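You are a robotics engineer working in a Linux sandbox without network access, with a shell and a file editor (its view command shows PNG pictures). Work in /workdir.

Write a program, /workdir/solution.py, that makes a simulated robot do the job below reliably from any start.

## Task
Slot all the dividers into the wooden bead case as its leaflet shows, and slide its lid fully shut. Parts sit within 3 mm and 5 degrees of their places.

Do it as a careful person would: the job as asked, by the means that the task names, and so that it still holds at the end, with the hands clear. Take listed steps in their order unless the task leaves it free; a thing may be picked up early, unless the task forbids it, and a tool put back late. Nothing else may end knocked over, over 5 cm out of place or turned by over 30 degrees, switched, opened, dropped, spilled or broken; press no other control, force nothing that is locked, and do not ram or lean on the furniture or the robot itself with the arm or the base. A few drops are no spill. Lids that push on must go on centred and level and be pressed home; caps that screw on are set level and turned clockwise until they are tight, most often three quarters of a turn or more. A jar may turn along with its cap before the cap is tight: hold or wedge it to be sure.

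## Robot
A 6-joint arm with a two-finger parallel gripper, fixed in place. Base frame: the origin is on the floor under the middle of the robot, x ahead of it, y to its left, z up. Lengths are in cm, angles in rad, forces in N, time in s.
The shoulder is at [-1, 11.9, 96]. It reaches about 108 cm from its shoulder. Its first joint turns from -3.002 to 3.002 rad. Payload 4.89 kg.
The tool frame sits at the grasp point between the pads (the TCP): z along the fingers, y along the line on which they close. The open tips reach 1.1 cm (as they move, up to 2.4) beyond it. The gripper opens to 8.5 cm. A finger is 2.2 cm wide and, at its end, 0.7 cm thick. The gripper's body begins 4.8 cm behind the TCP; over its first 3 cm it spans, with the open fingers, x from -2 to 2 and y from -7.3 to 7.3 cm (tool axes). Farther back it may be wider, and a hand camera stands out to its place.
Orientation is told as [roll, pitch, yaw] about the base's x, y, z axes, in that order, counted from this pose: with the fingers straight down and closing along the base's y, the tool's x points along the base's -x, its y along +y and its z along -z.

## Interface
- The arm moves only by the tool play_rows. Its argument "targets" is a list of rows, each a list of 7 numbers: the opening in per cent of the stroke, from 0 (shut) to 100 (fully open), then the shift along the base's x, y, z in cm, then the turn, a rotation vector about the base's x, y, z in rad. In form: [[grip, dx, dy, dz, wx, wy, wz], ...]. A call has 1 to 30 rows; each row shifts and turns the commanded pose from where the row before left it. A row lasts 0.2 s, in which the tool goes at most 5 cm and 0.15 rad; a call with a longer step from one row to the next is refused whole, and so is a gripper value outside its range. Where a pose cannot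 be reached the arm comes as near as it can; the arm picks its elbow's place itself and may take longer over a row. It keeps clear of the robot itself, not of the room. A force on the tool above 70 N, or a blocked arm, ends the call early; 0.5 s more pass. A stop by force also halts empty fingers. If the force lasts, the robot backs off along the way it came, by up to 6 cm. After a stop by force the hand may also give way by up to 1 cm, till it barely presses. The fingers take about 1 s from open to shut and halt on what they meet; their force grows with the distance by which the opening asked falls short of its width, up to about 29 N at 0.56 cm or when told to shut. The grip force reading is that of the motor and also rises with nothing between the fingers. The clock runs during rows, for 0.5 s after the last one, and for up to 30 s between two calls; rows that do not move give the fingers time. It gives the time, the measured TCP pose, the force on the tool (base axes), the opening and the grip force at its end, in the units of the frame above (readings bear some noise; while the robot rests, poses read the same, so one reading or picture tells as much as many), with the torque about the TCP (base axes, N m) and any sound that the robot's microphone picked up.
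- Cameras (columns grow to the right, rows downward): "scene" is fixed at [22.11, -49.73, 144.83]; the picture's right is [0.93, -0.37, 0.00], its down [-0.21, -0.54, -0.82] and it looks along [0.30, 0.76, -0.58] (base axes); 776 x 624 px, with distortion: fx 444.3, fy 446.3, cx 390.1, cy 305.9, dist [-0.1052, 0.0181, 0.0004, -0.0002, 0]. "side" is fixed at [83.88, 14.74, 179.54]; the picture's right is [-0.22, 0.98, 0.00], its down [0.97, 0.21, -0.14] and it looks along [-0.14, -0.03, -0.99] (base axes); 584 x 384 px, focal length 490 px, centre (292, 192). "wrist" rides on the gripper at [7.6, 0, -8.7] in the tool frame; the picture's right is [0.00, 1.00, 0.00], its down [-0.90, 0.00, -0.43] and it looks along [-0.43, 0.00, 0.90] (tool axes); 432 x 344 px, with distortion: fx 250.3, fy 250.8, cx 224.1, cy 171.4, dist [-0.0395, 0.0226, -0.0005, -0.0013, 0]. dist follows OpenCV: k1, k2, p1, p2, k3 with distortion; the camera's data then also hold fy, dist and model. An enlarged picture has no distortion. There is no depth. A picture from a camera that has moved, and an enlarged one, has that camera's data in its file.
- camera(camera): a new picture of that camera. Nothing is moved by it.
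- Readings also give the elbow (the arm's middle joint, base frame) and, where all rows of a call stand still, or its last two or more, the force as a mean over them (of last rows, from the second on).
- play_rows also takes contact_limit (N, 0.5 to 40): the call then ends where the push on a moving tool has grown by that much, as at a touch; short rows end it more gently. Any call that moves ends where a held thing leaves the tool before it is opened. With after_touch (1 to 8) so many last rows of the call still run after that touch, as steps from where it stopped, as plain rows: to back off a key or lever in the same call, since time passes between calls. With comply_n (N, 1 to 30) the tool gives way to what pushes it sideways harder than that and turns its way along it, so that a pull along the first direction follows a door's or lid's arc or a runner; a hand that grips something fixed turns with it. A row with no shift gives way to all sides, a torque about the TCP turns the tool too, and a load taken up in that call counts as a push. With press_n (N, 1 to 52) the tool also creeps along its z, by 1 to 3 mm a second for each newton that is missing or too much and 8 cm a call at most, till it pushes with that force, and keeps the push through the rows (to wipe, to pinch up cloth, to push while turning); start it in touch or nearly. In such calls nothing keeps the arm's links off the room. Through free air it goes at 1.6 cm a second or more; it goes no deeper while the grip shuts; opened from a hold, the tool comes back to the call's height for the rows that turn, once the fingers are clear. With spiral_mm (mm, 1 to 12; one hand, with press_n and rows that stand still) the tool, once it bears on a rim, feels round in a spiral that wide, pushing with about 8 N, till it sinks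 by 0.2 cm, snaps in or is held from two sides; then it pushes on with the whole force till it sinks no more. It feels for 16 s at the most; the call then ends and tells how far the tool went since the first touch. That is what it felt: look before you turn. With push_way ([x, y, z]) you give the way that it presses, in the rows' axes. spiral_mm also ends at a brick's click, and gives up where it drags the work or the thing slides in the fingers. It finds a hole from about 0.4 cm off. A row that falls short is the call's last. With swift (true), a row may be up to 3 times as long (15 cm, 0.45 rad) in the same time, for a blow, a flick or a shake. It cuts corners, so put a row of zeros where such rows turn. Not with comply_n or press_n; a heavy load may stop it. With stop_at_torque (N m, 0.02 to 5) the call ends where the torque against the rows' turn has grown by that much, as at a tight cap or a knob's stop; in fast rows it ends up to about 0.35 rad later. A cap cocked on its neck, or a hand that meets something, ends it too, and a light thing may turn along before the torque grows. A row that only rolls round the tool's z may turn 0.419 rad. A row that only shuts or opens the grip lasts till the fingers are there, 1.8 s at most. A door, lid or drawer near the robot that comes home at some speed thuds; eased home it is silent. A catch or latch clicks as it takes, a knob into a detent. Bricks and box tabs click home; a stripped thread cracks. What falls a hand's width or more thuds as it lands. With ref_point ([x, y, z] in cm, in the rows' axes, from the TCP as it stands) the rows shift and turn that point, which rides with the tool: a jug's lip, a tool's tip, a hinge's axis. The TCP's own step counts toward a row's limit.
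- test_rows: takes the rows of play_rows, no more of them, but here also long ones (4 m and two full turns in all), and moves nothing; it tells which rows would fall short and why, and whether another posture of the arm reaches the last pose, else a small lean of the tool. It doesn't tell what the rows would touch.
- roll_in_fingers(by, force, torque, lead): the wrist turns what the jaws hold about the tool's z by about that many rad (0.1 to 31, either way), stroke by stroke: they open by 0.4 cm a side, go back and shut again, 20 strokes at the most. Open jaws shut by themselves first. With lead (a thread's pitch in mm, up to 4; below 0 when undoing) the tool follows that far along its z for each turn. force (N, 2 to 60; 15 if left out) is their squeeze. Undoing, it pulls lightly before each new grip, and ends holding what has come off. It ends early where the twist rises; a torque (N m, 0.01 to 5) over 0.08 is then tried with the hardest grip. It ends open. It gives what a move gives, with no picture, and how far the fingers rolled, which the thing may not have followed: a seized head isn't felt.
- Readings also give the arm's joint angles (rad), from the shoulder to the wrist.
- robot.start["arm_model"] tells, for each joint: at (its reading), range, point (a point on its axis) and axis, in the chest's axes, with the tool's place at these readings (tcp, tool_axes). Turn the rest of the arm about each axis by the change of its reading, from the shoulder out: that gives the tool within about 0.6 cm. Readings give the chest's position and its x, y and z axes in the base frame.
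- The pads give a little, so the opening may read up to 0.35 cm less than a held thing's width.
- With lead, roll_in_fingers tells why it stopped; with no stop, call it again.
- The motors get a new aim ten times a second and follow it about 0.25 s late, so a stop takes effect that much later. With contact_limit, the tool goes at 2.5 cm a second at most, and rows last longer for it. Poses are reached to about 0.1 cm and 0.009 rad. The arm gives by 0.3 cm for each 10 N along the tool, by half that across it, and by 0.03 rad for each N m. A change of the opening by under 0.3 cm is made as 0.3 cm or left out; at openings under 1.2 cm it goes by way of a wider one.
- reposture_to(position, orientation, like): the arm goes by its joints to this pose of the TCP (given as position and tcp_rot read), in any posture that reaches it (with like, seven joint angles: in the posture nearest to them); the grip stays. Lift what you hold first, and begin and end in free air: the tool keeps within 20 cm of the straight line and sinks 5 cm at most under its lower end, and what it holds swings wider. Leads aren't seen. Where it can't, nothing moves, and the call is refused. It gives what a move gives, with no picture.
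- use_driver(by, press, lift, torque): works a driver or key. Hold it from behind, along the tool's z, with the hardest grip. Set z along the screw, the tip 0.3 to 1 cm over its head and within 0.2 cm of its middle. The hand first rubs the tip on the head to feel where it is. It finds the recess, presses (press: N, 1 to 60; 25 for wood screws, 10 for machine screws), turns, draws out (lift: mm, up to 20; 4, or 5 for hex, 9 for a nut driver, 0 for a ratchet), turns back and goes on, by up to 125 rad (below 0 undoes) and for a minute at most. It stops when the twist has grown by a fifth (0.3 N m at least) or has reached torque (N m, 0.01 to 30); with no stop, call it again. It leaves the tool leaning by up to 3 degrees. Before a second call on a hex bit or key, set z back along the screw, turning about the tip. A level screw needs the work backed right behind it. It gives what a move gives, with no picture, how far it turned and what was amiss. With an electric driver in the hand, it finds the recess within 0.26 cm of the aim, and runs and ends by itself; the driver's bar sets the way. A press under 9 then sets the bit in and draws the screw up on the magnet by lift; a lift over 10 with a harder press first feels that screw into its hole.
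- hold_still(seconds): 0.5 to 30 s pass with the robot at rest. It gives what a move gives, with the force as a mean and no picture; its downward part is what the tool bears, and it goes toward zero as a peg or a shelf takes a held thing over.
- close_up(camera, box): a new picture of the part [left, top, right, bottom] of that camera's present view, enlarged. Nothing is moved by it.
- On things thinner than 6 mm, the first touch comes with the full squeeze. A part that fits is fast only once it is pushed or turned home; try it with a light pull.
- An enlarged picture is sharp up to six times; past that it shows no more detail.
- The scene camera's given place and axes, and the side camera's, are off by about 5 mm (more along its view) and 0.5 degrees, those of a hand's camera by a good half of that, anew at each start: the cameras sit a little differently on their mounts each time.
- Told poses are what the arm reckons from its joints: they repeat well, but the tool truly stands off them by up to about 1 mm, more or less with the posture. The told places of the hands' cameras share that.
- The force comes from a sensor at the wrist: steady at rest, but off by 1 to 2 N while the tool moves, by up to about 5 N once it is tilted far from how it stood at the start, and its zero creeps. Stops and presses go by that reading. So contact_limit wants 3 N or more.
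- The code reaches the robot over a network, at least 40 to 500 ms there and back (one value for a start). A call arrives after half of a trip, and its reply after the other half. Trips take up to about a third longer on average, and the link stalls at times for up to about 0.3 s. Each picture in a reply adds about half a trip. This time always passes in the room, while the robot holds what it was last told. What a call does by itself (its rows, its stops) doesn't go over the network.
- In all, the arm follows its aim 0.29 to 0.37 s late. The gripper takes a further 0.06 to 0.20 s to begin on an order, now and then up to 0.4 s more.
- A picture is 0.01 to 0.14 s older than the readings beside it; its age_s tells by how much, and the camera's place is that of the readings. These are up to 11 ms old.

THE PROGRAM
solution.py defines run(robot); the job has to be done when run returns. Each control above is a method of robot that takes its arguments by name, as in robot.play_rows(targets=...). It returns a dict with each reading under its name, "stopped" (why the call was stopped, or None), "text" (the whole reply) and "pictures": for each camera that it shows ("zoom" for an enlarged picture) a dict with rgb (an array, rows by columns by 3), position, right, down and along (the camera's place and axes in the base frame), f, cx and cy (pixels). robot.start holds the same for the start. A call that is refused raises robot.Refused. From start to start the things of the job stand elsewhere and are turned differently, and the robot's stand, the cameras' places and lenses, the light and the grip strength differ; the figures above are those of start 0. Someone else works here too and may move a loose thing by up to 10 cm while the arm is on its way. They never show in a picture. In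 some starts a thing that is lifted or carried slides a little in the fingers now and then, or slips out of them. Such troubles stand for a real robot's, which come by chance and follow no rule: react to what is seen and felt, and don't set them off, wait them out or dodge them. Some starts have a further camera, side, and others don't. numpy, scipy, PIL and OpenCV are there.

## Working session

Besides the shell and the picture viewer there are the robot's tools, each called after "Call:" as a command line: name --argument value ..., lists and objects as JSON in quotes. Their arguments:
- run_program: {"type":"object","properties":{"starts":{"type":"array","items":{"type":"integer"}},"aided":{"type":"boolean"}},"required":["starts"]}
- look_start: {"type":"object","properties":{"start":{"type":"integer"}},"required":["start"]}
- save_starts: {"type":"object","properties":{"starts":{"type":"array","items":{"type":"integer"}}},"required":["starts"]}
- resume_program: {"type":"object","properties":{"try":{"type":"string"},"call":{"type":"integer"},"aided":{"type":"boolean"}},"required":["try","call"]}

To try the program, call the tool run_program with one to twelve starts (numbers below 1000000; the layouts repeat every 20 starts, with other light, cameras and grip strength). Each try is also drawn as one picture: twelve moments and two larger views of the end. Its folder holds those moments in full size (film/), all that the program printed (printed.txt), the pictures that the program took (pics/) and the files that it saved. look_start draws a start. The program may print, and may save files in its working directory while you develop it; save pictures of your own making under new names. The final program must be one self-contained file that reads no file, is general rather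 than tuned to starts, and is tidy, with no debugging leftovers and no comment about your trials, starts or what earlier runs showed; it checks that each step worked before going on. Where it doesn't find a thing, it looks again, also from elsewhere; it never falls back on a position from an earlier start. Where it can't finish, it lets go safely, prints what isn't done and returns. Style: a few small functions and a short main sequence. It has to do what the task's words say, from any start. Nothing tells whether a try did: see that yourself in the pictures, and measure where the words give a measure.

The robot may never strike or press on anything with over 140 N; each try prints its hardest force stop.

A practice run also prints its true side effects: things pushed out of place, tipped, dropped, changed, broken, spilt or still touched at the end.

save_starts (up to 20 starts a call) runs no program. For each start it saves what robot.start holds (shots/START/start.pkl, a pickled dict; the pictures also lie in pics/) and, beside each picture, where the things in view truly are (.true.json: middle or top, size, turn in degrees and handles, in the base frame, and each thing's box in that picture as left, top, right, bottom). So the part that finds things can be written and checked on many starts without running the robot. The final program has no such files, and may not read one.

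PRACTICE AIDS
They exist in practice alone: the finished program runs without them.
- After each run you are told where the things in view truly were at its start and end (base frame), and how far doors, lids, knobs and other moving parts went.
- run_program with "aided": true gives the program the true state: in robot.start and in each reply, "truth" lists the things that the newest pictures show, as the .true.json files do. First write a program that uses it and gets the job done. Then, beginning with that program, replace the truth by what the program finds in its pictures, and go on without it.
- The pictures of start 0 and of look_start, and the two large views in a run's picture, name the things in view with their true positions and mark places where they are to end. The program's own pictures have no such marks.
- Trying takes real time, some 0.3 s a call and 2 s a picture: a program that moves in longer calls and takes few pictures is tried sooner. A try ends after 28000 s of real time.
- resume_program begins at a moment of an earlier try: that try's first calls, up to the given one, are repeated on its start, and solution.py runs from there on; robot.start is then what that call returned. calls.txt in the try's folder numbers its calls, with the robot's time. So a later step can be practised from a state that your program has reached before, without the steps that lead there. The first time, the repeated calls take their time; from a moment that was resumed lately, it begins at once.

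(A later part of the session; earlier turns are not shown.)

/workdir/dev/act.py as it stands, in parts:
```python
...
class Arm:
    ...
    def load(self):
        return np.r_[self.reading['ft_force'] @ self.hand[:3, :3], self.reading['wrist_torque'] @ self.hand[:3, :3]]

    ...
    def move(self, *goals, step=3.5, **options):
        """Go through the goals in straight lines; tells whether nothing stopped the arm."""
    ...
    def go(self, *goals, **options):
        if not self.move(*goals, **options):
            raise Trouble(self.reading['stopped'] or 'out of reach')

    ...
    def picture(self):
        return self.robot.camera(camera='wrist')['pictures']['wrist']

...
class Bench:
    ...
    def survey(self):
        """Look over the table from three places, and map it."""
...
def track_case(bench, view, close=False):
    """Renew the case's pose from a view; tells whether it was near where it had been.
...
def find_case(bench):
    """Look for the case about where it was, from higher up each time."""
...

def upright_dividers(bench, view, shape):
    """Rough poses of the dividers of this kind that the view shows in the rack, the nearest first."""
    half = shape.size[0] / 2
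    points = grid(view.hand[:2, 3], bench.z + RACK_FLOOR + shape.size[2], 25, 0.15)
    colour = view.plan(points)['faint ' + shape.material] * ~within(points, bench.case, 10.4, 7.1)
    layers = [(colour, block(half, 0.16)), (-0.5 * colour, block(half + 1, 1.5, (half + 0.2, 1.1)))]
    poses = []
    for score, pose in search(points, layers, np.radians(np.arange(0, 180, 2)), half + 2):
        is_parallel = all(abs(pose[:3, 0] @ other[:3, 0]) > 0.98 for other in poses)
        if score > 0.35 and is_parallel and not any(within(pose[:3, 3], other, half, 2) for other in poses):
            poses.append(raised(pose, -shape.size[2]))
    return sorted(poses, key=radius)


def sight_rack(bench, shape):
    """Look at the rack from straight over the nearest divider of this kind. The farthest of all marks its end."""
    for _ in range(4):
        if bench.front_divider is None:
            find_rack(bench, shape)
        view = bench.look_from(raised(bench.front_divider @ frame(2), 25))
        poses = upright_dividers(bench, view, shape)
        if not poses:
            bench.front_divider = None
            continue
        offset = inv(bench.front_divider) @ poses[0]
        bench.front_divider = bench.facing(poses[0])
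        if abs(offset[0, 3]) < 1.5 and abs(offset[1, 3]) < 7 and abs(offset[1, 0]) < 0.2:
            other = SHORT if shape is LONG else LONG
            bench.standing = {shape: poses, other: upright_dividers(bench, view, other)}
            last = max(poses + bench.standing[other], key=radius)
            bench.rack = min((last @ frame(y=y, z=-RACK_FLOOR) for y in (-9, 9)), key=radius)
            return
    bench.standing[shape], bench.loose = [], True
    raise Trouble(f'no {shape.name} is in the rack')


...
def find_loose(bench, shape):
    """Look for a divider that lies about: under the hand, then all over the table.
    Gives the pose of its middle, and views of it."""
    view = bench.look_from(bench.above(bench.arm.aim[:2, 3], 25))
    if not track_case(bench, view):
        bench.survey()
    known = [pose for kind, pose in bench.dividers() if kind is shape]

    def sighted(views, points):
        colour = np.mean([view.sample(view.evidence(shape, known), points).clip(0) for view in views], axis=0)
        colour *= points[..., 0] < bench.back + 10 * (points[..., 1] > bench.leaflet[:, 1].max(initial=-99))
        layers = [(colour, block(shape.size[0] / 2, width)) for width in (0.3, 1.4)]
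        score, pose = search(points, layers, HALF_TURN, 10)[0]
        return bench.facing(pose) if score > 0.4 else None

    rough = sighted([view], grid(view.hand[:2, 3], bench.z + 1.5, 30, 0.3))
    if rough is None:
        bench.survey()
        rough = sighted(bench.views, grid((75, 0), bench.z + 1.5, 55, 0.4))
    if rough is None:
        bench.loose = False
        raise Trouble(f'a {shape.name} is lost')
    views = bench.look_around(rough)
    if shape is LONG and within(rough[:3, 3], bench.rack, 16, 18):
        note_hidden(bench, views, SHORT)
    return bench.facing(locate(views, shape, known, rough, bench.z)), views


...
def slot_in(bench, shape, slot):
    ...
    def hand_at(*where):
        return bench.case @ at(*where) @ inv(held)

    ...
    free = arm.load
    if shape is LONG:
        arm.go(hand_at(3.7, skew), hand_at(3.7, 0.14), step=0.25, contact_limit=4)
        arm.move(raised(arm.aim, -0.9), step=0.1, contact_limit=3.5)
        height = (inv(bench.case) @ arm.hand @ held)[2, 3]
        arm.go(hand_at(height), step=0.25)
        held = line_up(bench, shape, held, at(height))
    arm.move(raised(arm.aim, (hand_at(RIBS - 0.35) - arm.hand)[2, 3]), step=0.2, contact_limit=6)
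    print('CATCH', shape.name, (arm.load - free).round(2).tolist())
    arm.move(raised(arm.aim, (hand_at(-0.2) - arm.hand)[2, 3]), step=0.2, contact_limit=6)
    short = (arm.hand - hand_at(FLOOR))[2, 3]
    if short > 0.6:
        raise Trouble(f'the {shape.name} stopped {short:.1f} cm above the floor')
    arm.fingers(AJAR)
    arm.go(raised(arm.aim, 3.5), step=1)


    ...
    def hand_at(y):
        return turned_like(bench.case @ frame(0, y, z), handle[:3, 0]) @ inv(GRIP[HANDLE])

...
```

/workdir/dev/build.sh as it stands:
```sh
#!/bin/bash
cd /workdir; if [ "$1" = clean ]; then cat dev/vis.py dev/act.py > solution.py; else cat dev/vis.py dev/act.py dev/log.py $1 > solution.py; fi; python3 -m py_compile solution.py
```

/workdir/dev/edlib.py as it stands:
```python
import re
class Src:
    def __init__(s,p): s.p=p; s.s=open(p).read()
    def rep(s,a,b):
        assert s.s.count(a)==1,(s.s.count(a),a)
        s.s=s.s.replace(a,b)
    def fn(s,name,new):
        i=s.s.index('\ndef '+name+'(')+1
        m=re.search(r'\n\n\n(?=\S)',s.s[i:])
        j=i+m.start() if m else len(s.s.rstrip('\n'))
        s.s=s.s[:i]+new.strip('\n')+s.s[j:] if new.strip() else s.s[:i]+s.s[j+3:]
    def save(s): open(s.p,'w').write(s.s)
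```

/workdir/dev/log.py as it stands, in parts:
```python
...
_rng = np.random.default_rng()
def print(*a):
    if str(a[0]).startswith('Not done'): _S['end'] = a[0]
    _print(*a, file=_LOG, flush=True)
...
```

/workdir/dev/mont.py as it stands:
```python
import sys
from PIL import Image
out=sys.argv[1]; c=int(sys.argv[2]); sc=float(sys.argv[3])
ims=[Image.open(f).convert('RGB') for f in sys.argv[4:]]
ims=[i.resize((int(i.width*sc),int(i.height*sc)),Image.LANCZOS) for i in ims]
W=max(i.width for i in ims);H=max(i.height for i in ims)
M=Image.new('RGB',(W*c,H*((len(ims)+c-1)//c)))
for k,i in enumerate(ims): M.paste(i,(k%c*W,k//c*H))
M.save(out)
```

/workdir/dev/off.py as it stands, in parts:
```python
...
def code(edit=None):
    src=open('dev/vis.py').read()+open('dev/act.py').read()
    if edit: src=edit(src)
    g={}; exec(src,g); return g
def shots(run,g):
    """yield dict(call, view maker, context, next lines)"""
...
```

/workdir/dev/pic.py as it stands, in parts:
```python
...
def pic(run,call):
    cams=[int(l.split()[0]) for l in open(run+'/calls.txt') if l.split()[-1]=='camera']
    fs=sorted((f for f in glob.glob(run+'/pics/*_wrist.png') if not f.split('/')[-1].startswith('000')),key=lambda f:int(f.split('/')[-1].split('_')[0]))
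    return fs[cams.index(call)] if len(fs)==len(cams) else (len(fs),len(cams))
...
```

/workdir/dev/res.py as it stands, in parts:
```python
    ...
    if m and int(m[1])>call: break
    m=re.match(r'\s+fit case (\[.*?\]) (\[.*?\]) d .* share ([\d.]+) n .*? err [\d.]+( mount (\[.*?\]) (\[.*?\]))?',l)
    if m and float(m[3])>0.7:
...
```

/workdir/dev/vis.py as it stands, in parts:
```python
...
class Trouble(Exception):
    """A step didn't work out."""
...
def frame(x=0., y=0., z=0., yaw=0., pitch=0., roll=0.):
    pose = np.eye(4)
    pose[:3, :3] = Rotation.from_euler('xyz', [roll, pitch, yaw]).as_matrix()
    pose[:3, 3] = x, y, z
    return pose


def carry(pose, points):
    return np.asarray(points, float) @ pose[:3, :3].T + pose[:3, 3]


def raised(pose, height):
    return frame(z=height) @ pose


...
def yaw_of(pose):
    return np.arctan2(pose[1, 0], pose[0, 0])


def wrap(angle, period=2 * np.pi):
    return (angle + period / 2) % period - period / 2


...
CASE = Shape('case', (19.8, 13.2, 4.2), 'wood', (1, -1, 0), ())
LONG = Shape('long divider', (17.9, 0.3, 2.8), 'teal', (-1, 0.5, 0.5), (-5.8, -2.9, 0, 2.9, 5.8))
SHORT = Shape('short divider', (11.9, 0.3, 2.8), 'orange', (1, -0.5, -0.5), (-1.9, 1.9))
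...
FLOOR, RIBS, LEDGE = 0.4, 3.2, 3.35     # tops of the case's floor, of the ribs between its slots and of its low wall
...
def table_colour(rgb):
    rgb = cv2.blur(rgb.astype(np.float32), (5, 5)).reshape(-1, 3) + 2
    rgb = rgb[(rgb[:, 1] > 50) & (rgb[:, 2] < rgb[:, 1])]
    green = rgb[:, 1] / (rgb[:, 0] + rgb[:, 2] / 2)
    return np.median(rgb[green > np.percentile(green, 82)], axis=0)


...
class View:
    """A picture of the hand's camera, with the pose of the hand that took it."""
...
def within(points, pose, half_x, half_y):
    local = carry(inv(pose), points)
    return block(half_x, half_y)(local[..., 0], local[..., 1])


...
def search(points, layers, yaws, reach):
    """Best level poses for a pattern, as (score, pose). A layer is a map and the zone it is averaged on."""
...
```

```bash
cd /workdir && cat dev/pic.py | head -30; sed -n 218,260p runs/034_start268/log.txt | cut -c1-200; python3 dev/pic.py 034_start268:126 034_start268:128 034_start268:130 034_start268:132
```

```text
import sys,glob
def pic(run,call):
    cams=[int(l.split()[0]) for l in open(run+'/calls.txt') if l.split()[-1]=='camera']
    fs=sorted((f for f in glob.glob(run+'/pics/*_wrist.png') if not f.split('/')[-1].startswith('000')),key=lambda f:int(f.split('/')[-1].split('_')[0]))
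    return fs[cams.index(call)] if len(fs)==len(cams) else (len(fs),len(cams))
if __name__=='__main__':
    print(*[pic('runs/'+a.split(':')[0],int(a.split(':')[1])) for a in sys.argv[1:]])
! TROUBLE in sight_rack no short divider is in the rack
  133 t261.6 n1 [58.9, 21.29, 99.63] [-0.003, -0.003, 1.367] F [0.5, 0.0, 0.5] gap 1.28 
> fill_slot short divider
> pick_up short divider
> find_loose short divider
  134 t264.9 n13 [58.97, 21.29, 99.07] [-0.002, -0.006, 0.0] F [0.0, 0.4, -0.7] gap 1.28 
  135 camera 
    fit case [60.36, -4.64, 74.06] [-11.0, 0.0, 0.0] d [0.03, 0.02, 0.0] [0.2, 0.0, 0.0] share 0.96 n [45, 74, 16] err 0.126
    search [(1.68, [67.4, 17.1], 80), (1.63, [64.4, 18.0], 80), (1.41, [58.4, 19.2], 80)]
  136 t270.6 n19 [74.44, 17.35, 95.05] [0.003, -0.002, 1.389] F [0.5, 0.6, 0.3] gap 1.28 
  137 camera 
  138 t272.6 n5 [57.85, 20.76, 95.08] [0.0, -0.004, 1.389] F [-0.4, 0.6, 0.1] gap 1.28 
  139 camera 
  140 t274.1 n3 [67.68, 19.0, 95.08] [0.005, -0.002, 1.389] F [0.4, 0.3, 0.2] gap 1.28 
  141 camera 
LOCATE 1 short divider [66.95, 17.36, 76.72] [79.3, 3.7, -5.6] TRUE None
  142 t277.0 n5 [66.96, 17.44, 81.22] [-0.004, 0.063, 1.381] F [-0.1, 0.5, 1.2] gap 1.61 
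  143 t280.9 n16 [66.91, 17.4, 77.94] [0.0, 0.061, 1.381] F [-1.0, -0.1, 0.7] gap 1.61 
  144 t282.4 n1 [66.91, 17.4, 77.94] [-0.002, 0.059, 1.377] F [-0.9, 0.2, 1.0] gap 0.29 
  145 t284.1 n5 [66.89, 17.41, 80.0] [-0.001, 0.061, 1.38] F [-0.6, 0.4, 0.3] gap 0.29 
< pick_up [0.04, 0.0, -2.62] [0.0, 0.0, 0.0]
> slot_in short divider
  146 t287.8 n14 [66.01, -6.13, 84.45] [-0.002, -0.002, 1.372] F [-0.2, 0.6, 0.2] gap 0.29 
  147 camera 
    fit case [60.32, -4.64, 74.06] [-11.1, 0.0, 0.0] d [-0.04, -0.0, 0.0] [-0.2, 0.0, 0.0] share 0.94 n [65, 25, 16] err 0.202
> true_up short divider
  148 t290.1 n7 [54.84, -0.55, 83.46] [0.002, 0.004, 0.59] F [0.1, 0.4, 0.5] gap 0.29 
  149 t292.3 n12 [54.92, -0.56, 81.51] [-0.004, 0.001, 0.59] F [-0.3, -0.1, 1.6] gap 0.29 stopped in row 8: the force on the tool changed by
  150 camera 
    fit short divider [55.0, -0.61, 78.26] [34.0, 0.0, -0.2] d [-0.2, -0.08, 0.0] [0.2, 0.0, 0.0] share 0.98 n [25, 6, 22] err 0.210
  151 t293.6 n1 [54.84, -0.58, 81.51] [0.003, -0.003, 0.59] F [-0.3, 0.1, 0.2] gap 1.28 
  152 t294.5 n1 [54.6, -0.8, 81.17] [0.003, -0.002, 0.592] F [0.5, 0.0, 0.7] gap 1.28 
  153 t295.9 n1 [54.61, -0.83, 81.29] [0.003, -0.003, 0.592] F [0.1, 0.0, 0.3] gap 0.29 
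  154 t296.9 n1 [54.39, -0.68, 83.9] [0.003, -0.004, 0.59] F [0.3, 0.4, -0.3] gap 0.29 
  155 t299.2 n12 [54.36, -0.69, 81.27] [0.004, -0.002, 0.591] F [0.0, 0.7, 1.5] gap 0.29 stopped in row 9: the force on the tool changed by
  156 camera 
    fit short divider [54.75, -0.51, 78.26] [33.9, -0.0, 0.2] d [-0.12, -0.08, 0.0] [0.0, 0.0, 0.0] share 1.00 n [22, 6, 22] err 0.173
  157 t300.5 n2 [54.35, -0.7, 82.24] [0.004, -0.002, 0.591] F [-0.4, 0.2, -0.2] gap 0.29 
< true_up [0.42, -0.08, -3.01] [0.0, 0.1, 0.0]
  158 camera 
    fit short divider [54.73, -0.53, 79.23] [33.9, -0.0, 0.2] d [-0.07, -0.01, 0.0] [0.0, 0.0, -0.0] share 1.00 n [22, 6, 22] err 0.137
NOTCH short divider [2.6999999999999997] 0.0
  159 t302.8 n7 [65.85, -6.16, 82.22] [0.0, -0.007, 1.372] F [-0.1, 0.1, 0.4] gap 0.29 
runs/034_start268/pics/154_wrist.png runs/034_start268/pics/156_wrist.png runs/034_start268/pics/158_wrist.png runs/034_start268/pics/161_wrist.png
```

```bash
cd /workdir && python3 dev/mont.py /tmp/m.png 2 1.5 runs/034_start268/pics/154_wrist.png runs/034_start268/pics/156_wrist.png runs/034_start268/pics/158_wrist.png runs/034_start268/pics/161_wrist.png
```

```text
(no output)
```

View /tmp/m.png

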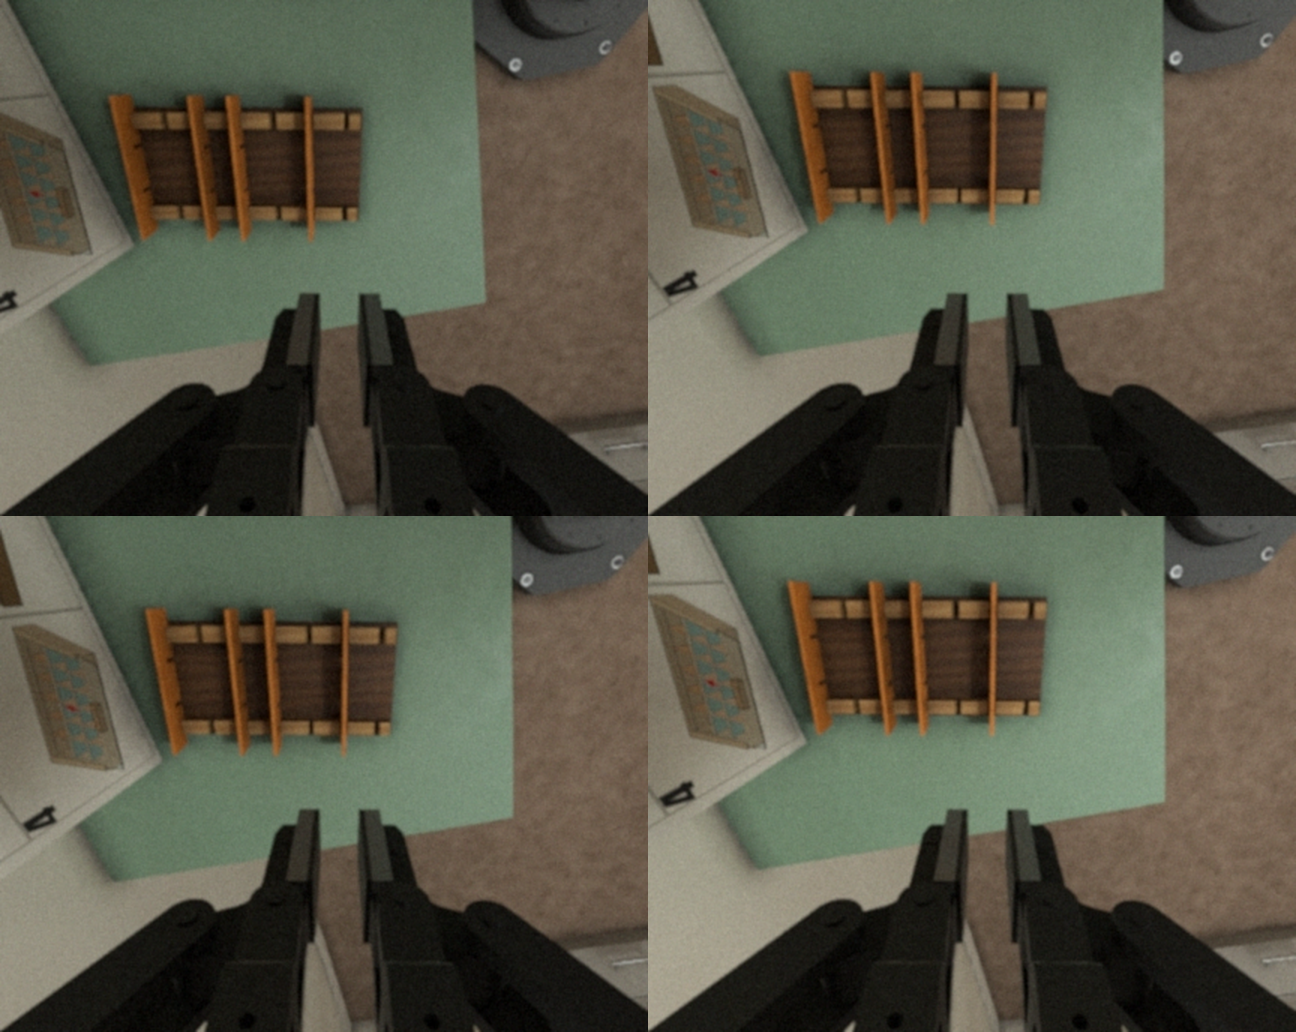

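```bash
cd /workdir && python3 - <<'E'
import sys; sys.path.insert(0,'dev')
from edlib import Src
a=Src('dev/act.py')
a.rep("""            poses.append(raised(pose, -shape.size[2]))
""","""            along = carry(inv(pose), points[(colour > 0.3) & within(points, pose, half + 2.5, 0.4)])[:, 0]
            poses.append(pose @ frame(np.percentile(along, (1, 99)).mean(), 0, -shape.size[2]))
""")
a.rep("""    if not track_case(bench, view):
        bench.survey()
""","""    if not track_case(bench, view):
        find_case(bench)
        bench.survey()
""")
a.save()
E
cat runs/034_start268/pics/154_wrist.json; ls dev; sed -n 1,30p dev/t17.py
```

```text
{"position": [54.02, 12.27, 108.21], "right": [-0.9791, 0.2031, -0.0045], "down": [0.1808, 0.8816, 0.4361], "along": [0.0925, 0.4262, -0.8999], "f": 250.3, "cx": 224.1, "cy": 171.4, "fy": 250.8, "dist": [-0.0395, 0.0226, -0.0005, -0.0013, 0], "model": "radial", "age_s": 0.092}act.py
act_v1.py
act_v2.py
act_v3.py
act_v4.py
act_v5.py
act_v6.py
act_v7.py
act_v8.py
base.py
build.sh
c.sh
clean_v1.py
col.py
edlib.py
inj.py
inj_lid.py
inj_reach.py
inj_res.py
inj_x.py
log.py
meas.py
meas2.py
mont.py
off.py
pic.py
res.py
sum.sh
t1.py
t10.py
t11.py
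t12.py
t13.py
t14.py
t15.py
t16.py
t17.py
t2.py
t3.py
t4.py
t5.py
t6.py
t7.py
t8.py
t9.py
top.py
vis.py
vis_v2.py
vis_v3.py
vis_v5.py
vis_v8.py
x1.py
x2.py
x3.py
x6.npy
import sys,pickle,glob,os
from multiprocessing import Pool
exec(open('dev/vis.py').read())
def load(f):
    d=pickle.load(open(f,'rb'))
    if 'truth' not in d or not d['truth'] or d['shape']=='lid': return None
    shape={s.name:s for s in (LONG,SHORT)}.get(d['shape'])
    if shape is None: return None
    views=[]
    for vv in d['views']:
        v=View.__new__(View); vars(v).update(vv); views.append(v)
    ts=[t for t in d['truth'] if shape.name in t['name']]
    if not ts or not hasattr(views[0],'told') or np.shape(d['rough'])!=(4,4): return None
    t=min(ts,key=lambda t:norm(np.array(t['centre'])-d['pose'][:3,3]))
    return shape,views,d,t
def score(pose,t):
    tilt=np.degrees(np.arccos(abs(pose[2,2]))); tt=min(t['tilt'],180-t['tilt'])
    return norm((pose[:3,3]-t['centre'])[:2]),pose[2,3]-t['centre'][2],tilt-tt
if __name__=='__main__':
    fs=sorted(glob.glob('runs/*/stray*.pkl')); good=[]
    for f in fs:
        try:
            x=load(f)
        except Exception as e: x=None
        if x: good.append((f,x))
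    print(len(fs),len(good),os.cpu_count())
    pickle.dump([f for f,_ in good],open('/tmp/good.pkl','wb'))
    for f,(shape,views,d,t) in good:
        s=score(d['pose'],t)
        if s[0]>0.45 or abs(s[1])>0.6 or abs(s[2])>20: print(f,shape.name,np.round(s,2),t['centre'],t['tilt'])
```

```bash
cd /workdir && cat > dev/t18.py <<'E'
import sys,glob,re,json,types
sys.path.insert(0,'dev')
from pic import pic
from PIL import Image
from multiprocessing import Pool
exec(open('dev/vis.py').read()+open('dev/act.py').read())
new=upright_dividers
old_src=open('dev/act_v8.py').read(); i=old_src.index('def upright_dividers'); exec(old_src[i:old_src.index('def sight_rack')]); old=upright_dividers
def P(run,c):
    f=pic(run,c); d=json.load(open(f[:-3]+'json')); d['rgb']=np.array(Image.open(f).convert('RGB')); return d
def one(run):
    L=open(run+'/log.txt').read().split('\n'); out=[]
    cams=[int(l.split()[0]) for l in L if re.match(r'\s+\d+ camera',l)]
    if not isinstance(pic(run,cams[0]),str): return []
    white=table_colour(np.vstack([P(run,c)['rgb'] for c in cams[:3]]))
    hand=None; case=None; shots=[]; mount=np.eye(4); state=None
    for i,l in enumerate(L):
        m=re.match(r'\s+(\d+) t[\d.]+ n\d+ (\[.*?\]) (\[.*?\])',l)
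        if m: hand=frame(*eval(m[2]),*eval(m[3])[::-1])
        m=re.match(r'\s+fit case (\[.*?\]) (\[.*?\]).*share ([\d.]+)',l)
        if m and float(m[3])>0.8:
            case=frame(*eval(m[1]),*np.radians(eval(m[2])))
            g=re.search(r'mount (\[.*?\]) (\[.*?\])',l)
            if g: mount=frame(*eval(g[1]),*np.radians(eval(g[2])))
        if l.startswith('> sight_rack'): shape=LONG if 'long' in l else SHORT; shots=[]; state=0
        m=re.match(r'\s+(\d+) camera',l)
        if m and state is not None: shots.append((int(m[1]),hand))
        m=re.match(r'\s+fit (long|short) divider (\[.*?\]) (\[.*?\])',l)
        if m and state is not None:
            state+=1
            if state==4:
                true=frame(*eval(m[2]),*np.radians(eval(m[3]))); state=None
                c,h=shots[-2]; v=View(P(run,c),h,white,mount); b=types.SimpleNamespace(z=case[2,3],case=case)
                try: out.append((run,c,shape.name,*[ (inv(true)@f(b,v,shape)[0])[0,3] for f in (old,new)]))
                except Exception as e: out.append((run,c,str(e),9,9))
    return out
if __name__=='__main__':
    runs=sorted(glob.glob('runs/034*')+glob.glob('runs/027*'))
    R=sum(Pool(8).map(one,runs),[])
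    for k in ('long divider','short divider'):
        a=np.array([r[3:] for r in R if r[2]==k]); print(k,len(a),a.mean(0).round(2),a.std(0).round(2),abs(a).max(0).round(2))
    for r in R:
        if abs(r[4])>0.7: print(r)
E
time python3 dev/t18.py
```

```text
long divider 40 [-0.14 -0.13] [0.36 0.17] [1.57 0.97]
short divider 95 [-0.43 -0.48] [0.63 0.37] [2.23 1.38]
('runs/027_start211', 134, 'short divider', np.float64(-1.1830435329273499), np.float64(-1.1239258480524796))
('runs/027_start211', 214, 'short divider', np.float64(0.0805604026983886), np.float64(-0.9877046518519563))
('runs/027_start212', 120, 'short divider', np.float64(0.23213939295415997), np.float64(-0.9997628741330118))
('runs/027_start214', 100, 'short divider', np.float64(-1.77669090630463), np.float64(-1.1154132012276108))
('runs/027_start214', 131, 'short divider', np.float64(-0.22234197729274996), np.float64(-1.1969550554587514))
('runs/027_start214', 185, 'short divider', np.float64(-1.1568357239005351), np.float64(-0.765299619095309))
('runs/027_start215', 163, 'short divider', np.float64(-0.7827063784263117), np.float64(-0.7100363428339733))
('runs/027_start216', 130, 'short divider', np.float64(-0.7659998981173288), np.float64(-1.0986081072973874))
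('runs/027_start216', 162, 'short divider', np.float64(-0.9982283958930012), np.float64(-0.7891327485375967))
('runs/027_start216', 193, 'short divider', np.float64(-0.7047761960148335), np.float64(-0.8572485405141776))
('runs/027_start219', 68, 'long divider', np.float64(-1.5667688163492883), np.float64(-0.9697554196226008))
('runs/027_start219', 108, 'short divider', np.float64(-2.229561583380118), np.float64(-1.1194382612001235))
('runs/027_start219', 142, 'short divider', np.float64(0.07399779109326232), np.float64(-1.0602453095500053))
('runs/027_start219', 200, 'short divider', np.float64(0.06128320128640752), np.float64(-0.7710615468024784))
('runs/027_start219', 225, 'short divider', np.float64(-0.5167991471336748), np.float64(-0.7416401644755055))
('runs/034_start262', 101, 'short divider', np.float64(-2.0904081035272455), np.float64(-1.0377758010762363))
('runs/034_start262', 132, 'short divider', np.float64(-0.9522964274981476), np.float64(-0.948069039589619))
('runs/034_start262', 167, 'short divider', np.float64(-0.4488457415851457), np.float64(-0.7522309299099135))
('runs/034_start262', 201, 'short divider', np.float64(-1.626083417684974), np.float64(-1.1180768419613472))
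('runs/034_start264', 105, 'short divider', np.float64(0.15960285878713876), np.float64(-1.002992967996164))
('runs/034_start264', 221, 'short divider', np.float64(-1.2561515206537877), np.float64(-0.9129047276184821))
('runs/034_start266', 149, 'short divider', np.float64(-0.8417224124964164), np.float64(-0.7276919923411))
('runs/034_start266', 209, 'short divider', np.float64(-0.9511001530503265), np.float64(-0.9360907905217957))
('runs/034_start268', 100, 'short divider', np.float64(-2.0257099874591837), np.float64(-0.9039511276362653))
('runs/034_start268', 158, 'list index out of range', 9, 9)
('runs/034_start268', 171, 'short divider', np.float64(-1.0933243854328296), np.float64(-0.7577676392194306))
('runs/034_start268', 198, 'short divider', np.float64(-0.1775668210867387), np.float64(-0.9619067820286205))
('runs/034_start269', 125, 'short divider', np.float64(-0.6078209440379254), np.float64(-0.8186577684443677))
('runs/034_start269', 156, 'short divider', np.float64(-1.0705568753743044), np.float64(-1.3780198773972039))
real	9m26.507s
user	18m39.569s
sys	0m3.082s
```

```bash
cd /workdir && python3 - <<'E'
import sys; sys.path.insert(0,'dev')
from edlib import Src
a=Src('dev/act.py')
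a.rep("abs(offset[0, 3]) < 1.5 and","abs(offset[0, 3]) < 2 and")
a.rep("""    print('CATCH', shape.name, (arm.load - free).round(2).tolist())
""","""    _catch(arm, shape, free, hand_at(RIBS - 0.35))
""")
a.save()
E
cat > dev/inj_catch.py <<'E'
_lu = line_up
def line_up(bench, shape, held, place):
    r = _lu(bench, shape, held, place)
    if abs(wrap(yaw_of(place), np.pi / 2)) < 0.05:
        _S['inj'] = None
        if not _S.get('was') and _rng.random() < 0.8:
            dy, dyaw = _rng.uniform(-0.08, 0.08), _rng.choice((-1, 1)) * _rng.uniform(0.008, 0.025) * (1 if shape is LONG else 1.4)
            _S['inj'] = round(dy, 2), round(np.degrees(dyaw), 2)
            bench.arm.go(bench.arm.aim @ frame(0, dy, 0, dyaw))
        _S['was'] = _S['inj']
    return r
def _catch(arm, shape, free, goal):
    print('CATCH', shape.name, (arm.load - free).round(2).tolist(), 'short', round((arm.hand - goal)[2, 3], 2), 'stopped' if arm.reading['stopped'] else '', 'INJ', _S['inj'])
    if _S['inj']:
        arm.move(raised(arm.aim, -0.25), step=0.2, contact_limit=6)
        print('CATCH+', shape.name, (arm.load - free).round(2).tolist(), 'short', round((arm.hand - goal)[2, 3], 2), 'stopped' if arm.reading['stopped'] else '')
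        arm.picture()
        raise Trouble('injected')
def shut_lid(bench): pass
E
dev/build.sh dev/inj_catch.py
```

```text
(no output)
```

Call:
run_program --starts '[263,270,271,272,274,275]' --aided true

```text
start 263: the program ran to its end; ended at 637 s after 349 calls; force stops 0; side effects: none; picture: runs/036_start263/film.png
truly, at the start (base frame, cm): wooden bead case middle [73.9, -2.0, 76.1], turned 93.0 degrees; long divider middle [61.2, 32.1, 76.0], turned -81.0 degrees; long divider middle [70.1, 33.4, 76.0], turned -81.0 degrees; short divider middle [55.3, 31.2, 76.0], turned -81.0 degrees; short divider middle [58.3, 31.6, 76.0], turned -81.0 degrees; short divider middle [64.2, 32.5, 76.0], turned -81.0 degrees; short divider middle [67.2, 33.0, 76.0], turned -81.0 degrees; short divider middle [73.1, 33.8, 76.0], turned -81.0 degrees; sliding lid middle [56.9, -16.1, 74.9], turned 100.0 degrees; sample stand middle [77.1, -30.5, 82.3], turned -70.0 degrees; pink melon bead middle [60.1, -41.0, 75.8], turned -90.0 degrees; gold spacer bead middle [65.3, -41.0, 75.4], turned -90.0 degrees; pin board middle [67.9, -41.0, 74.7], turned -90.0 degrees; purple round bead middle [70.5, -41.0, 75.7], turned -90.0 degrees; yellow round bead middle [75.7, -41.0, 75.7], turned -90.0 degrees
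truly, at the end (base frame, cm): wooden bead case middle [73.6, -1.9, 76.1], turned 94.0 degrees; long divider middle [71.7, -2.0, 75.8], turned -86.0 degrees; long divider middle [75.5, -1.8, 75.8], turned -86.0 degrees; short divider middle [74.0, -7.7, 75.8], turned -176.0 degrees; short divider middle [73.2, 3.9, 75.8], turned -177.0 degrees; short divider middle [73.8, -4.8, 75.8], turned 4.0 degrees; short divider middle [73.4, 1.0, 75.8], turned 4.0 degrees; short divider middle [73.6, -1.9, 75.8], turned 4.0 degrees; sliding lid middle [56.9, -16.1, 74.9], turned 100.0 degrees; case leaflet middle [89.1, 10.0, 88.9], turned -90.0 degrees; sample stand middle [77.1, -30.5, 82.3], turned -70.0 degrees; divider rack middle [64.4, 32.5, 74.8], turned -81.0 degrees; yellow round bead middle [75.7, -41.0, 75.7], turned -90.0 degrees; purple round bead middle [70.5, -41.0, 75.7], turned -90.0 degrees; pin board middle [67.9, -41.0, 74.7], turned -90.0 degrees; pink melon bead middle [60.1, -41.0, 75.8], turned -90.0 degrees
FINISHED
6 troubles

start 270: the program ran to its end; ended at 678 s after 332 calls; force stops 0; side effects: none; picture: runs/036_start270/film.png
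truly, at the start (base frame, cm): wooden bead case middle [67.3, 10.7, 76.1], turned -12.0 degrees; long divider middle [66.1, 30.0, 76.0], turned -76.0 degrees; long divider middle [74.9, 32.3, 76.0], turned -76.0 degrees; short divider middle [60.3, 28.5, 76.0], turned -76.0 degrees; short divider middle [63.2, 29.3, 76.0], turned -76.0 degrees; short divider middle [69.0, 30.8, 76.0], turned -76.0 degrees; short divider middle [72.0, 31.5, 76.0], turned -76.0 degrees; short divider middle [77.8, 33.0, 76.0], turned -76.0 degrees; sliding lid middle [68.4, -14.8, 74.9], turned 8.0 degrees; pink melon bead middle [60.1, -41.0, 75.8], turned -90.0 degrees; gold spacer bead middle [65.3, -41.0, 75.4], turned -90.0 degrees; pin board middle [67.9, -41.0, 74.7], turned -90.0 degrees; purple round bead middle [70.5, -41.0, 75.7], turned -90.0 degrees; sample stand middle [77.1, -30.5, 82.3], turned -70.0 degrees; end knob middle [59.1, -54.0, 74.8], turned 90.0 degrees; yellow round bead middle [75.7, -41.0, 75.7], turned -90.0 degrees
truly, at the end (base frame, cm): wooden bead case middle [67.5, 10.6, 76.1], turned -14.0 degrees; long divider middle [67.9, 12.4, 75.8], turned -14.0 degrees; long divider middle [67.0, 8.7, 75.8], turned -14.0 degrees; short divider middle [61.8, 12.0, 75.8], turned 76.0 degrees; short divider middle [73.1, 9.2, 75.8], turned 76.0 degrees; short divider middle [64.7, 11.3, 75.8], turned 76.0 degrees; short divider middle [70.3, 9.9, 75.8], turned 76.0 degrees; short divider middle [67.5, 10.5, 75.8], turned 76.0 degrees; sliding lid middle [68.4, -14.8, 74.9], turned 8.0 degrees; case leaflet middle [89.2, 10.0, 88.9], turned -90.0 degrees; divider rack middle [69.0, 30.8, 74.8], turned -76.0 degrees; sample stand middle [77.1, -30.5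, 82.3], turned -70.0 degrees
FINISHED
4 troubles

start 271: the program ran to its end; ended at 768 s after 369 calls; force stops 0; side effects: none; picture: runs/036_start271/film.png
truly, at the start (base frame, cm): wooden bead case middle [79.7, 13.4, 76.1], turned -83.0 degrees; long divider middle [73.6, 39.7, 76.0], turned -93.0 degrees; long divider middle [82.6, 39.2, 76.0], turned -93.0 degrees; short divider middle [67.6, 40.1, 76.0], turned -93.0 degrees; short divider middle [70.6, 39.9, 76.0], turned -93.0 degrees; short divider middle [76.6, 39.6, 76.0], turned -93.0 degrees; short divider middle [79.6, 39.4, 76.0], turned -93.0 degrees; short divider middle [85.6, 39.0, 76.0], turned -93.0 degrees; sliding lid middle [68.6, -14.0, 74.9], turned 116.0 degrees; divider rack middle [76.6, 39.6, 74.8], turned -93.0 degrees; case leaflet middle [97.9, 17.3, 88.9], turned -92.0 degrees
truly, at the end (base frame, cm): wooden bead case middle [79.7, 13.3, 76.1], turned -83.0 degrees; long divider middle [81.6, 13.5, 75.8], turned 97.0 degrees; long divider middle [77.8, 13.0, 75.8], turned 97.0 degrees; short divider middle [79.0, 19.0, 75.8], turned -173.0 degrees; short divider middle [80.4, 7.5, 75.8], turned -173.0 degrees; short divider middle [79.4, 16.2, 75.8], turned -173.0 degrees; short divider middle [80.1, 10.4, 75.8], turned -173.0 degrees; short divider middle [79.7, 13.3, 75.8], turned -173.0 degrees; sliding lid middle [68.6, -14.0, 74.9], turned 116.0 degrees; case leaflet middle [97.9, 17.3, 88.9], turned -92.0 degrees; divider rack middle [76.5, 39.6, 74.8], turned -93.0 degrees; sample stand middle [87.1, -25.5, 82.3], turned -70.0 degrees
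FINISHED
6 troubles

start 272: the program ran to its end; ended at 641 s after 382 calls; force stops 0; side effects: none; picture: runs/036_start272/film.png
truly, at the start (base frame, cm): wooden bead case middle [64.6, 1.8, 76.1], turned -144.0 degrees; long divider middle [61.5, 31.0, 76.0], turned -109.0 degrees; long divider middle [70.0, 28.1, 76.0], turned -109.0 degrees; short divider middle [55.8, 32.9, 76.0], turned -109.0 degrees; short divider middle [58.6, 32.0, 76.0], turned -109.0 degrees; short divider middle [64.3, 30.0, 76.0], turned -109.0 degrees; short divider middle [67.2, 29.0, 76.0], turned -109.0 degrees; short divider middle [72.8, 27.1, 76.0], turned -109.0 degrees; sliding lid middle [60.2, -27.0, 74.9], turned 135.0 degrees; pink melon bead middle [60.1, -46.0, 75.8], turned -90.0 degrees
truly, at the end (base frame, cm): wooden bead case middle [64.5, 1.7, 76.1], turned -142.0 degrees; long divider middle [65.7, 0.2, 75.8], turned -142.0 degrees; long divider middle [63.4, 3.2, 75.8], turned -142.0 degrees; short divider middle [69.1, 5.3, 75.8], turned 128.0 degrees; short divider middle [60.0, -1.8, 75.8], turned 128.0 degrees; short divider middle [66.8, 3.5, 75.8], turned 128.0 degrees; short divider middle [62.3, -0.1, 75.8], turned 128.0 degrees; short divider middle [64.5, 1.7, 75.8], turned 128.0 degrees; sliding lid middle [60.2, -27.0, 74.9], turned 135.0 degrees; case leaflet middle [87.8, 0.2, 88.9], turned -89.0 degrees; divider rack middle [64.6, 29.9, 74.8], turned -109.0 degrees; sample stand middle [77.1, -35.5, 82.3], turned -70.0 degrees
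FINISHED
7 troubles

start 274: the program ran to its end; ended at 685 s after 417 calls; force stops 0; side effects: none; picture: runs/036_start274/film.png
truly, at the start (base frame, cm): wooden bead case middle [61.6, 11.1, 76.1], turned 0.0 degrees; long divider middle [58.0, 30.8, 76.0], turned -95.0 degrees; long divider middle [66.9, 30.0, 76.0], turned -95.0 degrees; short divider middle [52.0, 31.3, 76.0], turned -95.0 degrees; short divider middle [55.0, 31.1, 76.0], turned -95.0 degrees; short divider middle [61.0, 30.5, 76.0], turned -95.0 degrees; short divider middle [64.0, 30.3, 76.0], turned -95.0 degrees; short divider middle [69.9, 29.8, 76.0], turned -95.0 degrees; sliding lid middle [64.5, -11.7, 74.9], turned -34.0 degrees; divider rack middle [61.0, 30.5, 74.8], turned -95.0 degrees; case leaflet middle [84.8, 10.9, 88.9], turned -93.0 degrees
truly, at the end (base frame, cm): wooden bead case middle [60.8, 11.4, 76.1], turned -4.0 degrees; long divider middle [61.0, 13.3, 75.8], turned 176.0 degrees; long divider middle [60.7, 9.5, 75.8], turned 176.0 degrees; short divider middle [55.0, 11.8, 75.8], turned -94.0 degrees; short divider middle [66.6, 11.1, 75.8], turned -94.0 degrees; short divider middle [57.9, 11.6, 75.8], turned -94.0 degrees; short divider middle [63.7, 11.2, 75.8], turned -94.0 degrees; short divider middle [60.8, 11.4, 75.8], turned -94.0 degrees; sliding lid middle [64.5, -11.7, 74.9], turned -34.0 degrees; divider rack middle [61.2, 30.5, 74.8], turned -96.0 degrees; case leaflet middle [84.8, 10.9, 88.9], turned -93.0 degrees
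FINISHED
8 troubles

start 275: the program ran to its end; ended at 534 s after 294 calls; force stops 0; side effects: none; picture: runs/036_start275/film.png
truly, at the start (base frame, cm): wooden bead case middle [61.7, 9.2, 76.1], turned -158.0 degrees; long divider middle [71.5, 34.2, 76.0], turned -91.0 degrees; long divider middle [80.5, 34.1, 76.0], turned -91.0 degrees; short divider middle [65.5, 34.3, 76.0], turned -91.0 degrees; short divider middle [68.5, 34.3, 76.0], turned -91.0 degrees; short divider middle [74.5, 34.2, 76.0], turned -91.0 degrees; short divider middle [77.5, 34.1, 76.0], turned -91.0 degrees; short divider middle [83.5, 34.0, 76.0], turned -91.0 degrees; sliding lid middle [62.8, -12.1, 74.9], turned 12.0 degrees
truly, at the end (base frame, cm): wooden bead case middle [61.6, 9.1, 76.1], turned -159.0 degrees; long divider middle [62.3, 7.3, 75.8], turned 21.0 degrees; long divider middle [60.9, 10.8, 75.8], turned 21.0 degrees; short divider middle [67.0, 11.2, 75.8], turned -69.0 degrees; short divider middle [56.2, 7.0, 75.8], turned -69.0 degrees; short divider middle [64.3, 10.1, 75.8], turned -69.0 degrees; short divider middle [58.9, 8.0, 75.8], turned -69.0 degrees; short divider middle [61.6, 9.1, 75.8], turned -68.0 degrees; sliding lid middle [62.8, -12.1, 74.9], turned 12.0 degrees; divider rack middle [73.5, 34.1, 74.8], turned -92.0 degrees; case leaflet middle [83.0, 1.0, 88.9], turned -83.0 degrees
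FINISHED
3 troubles
```

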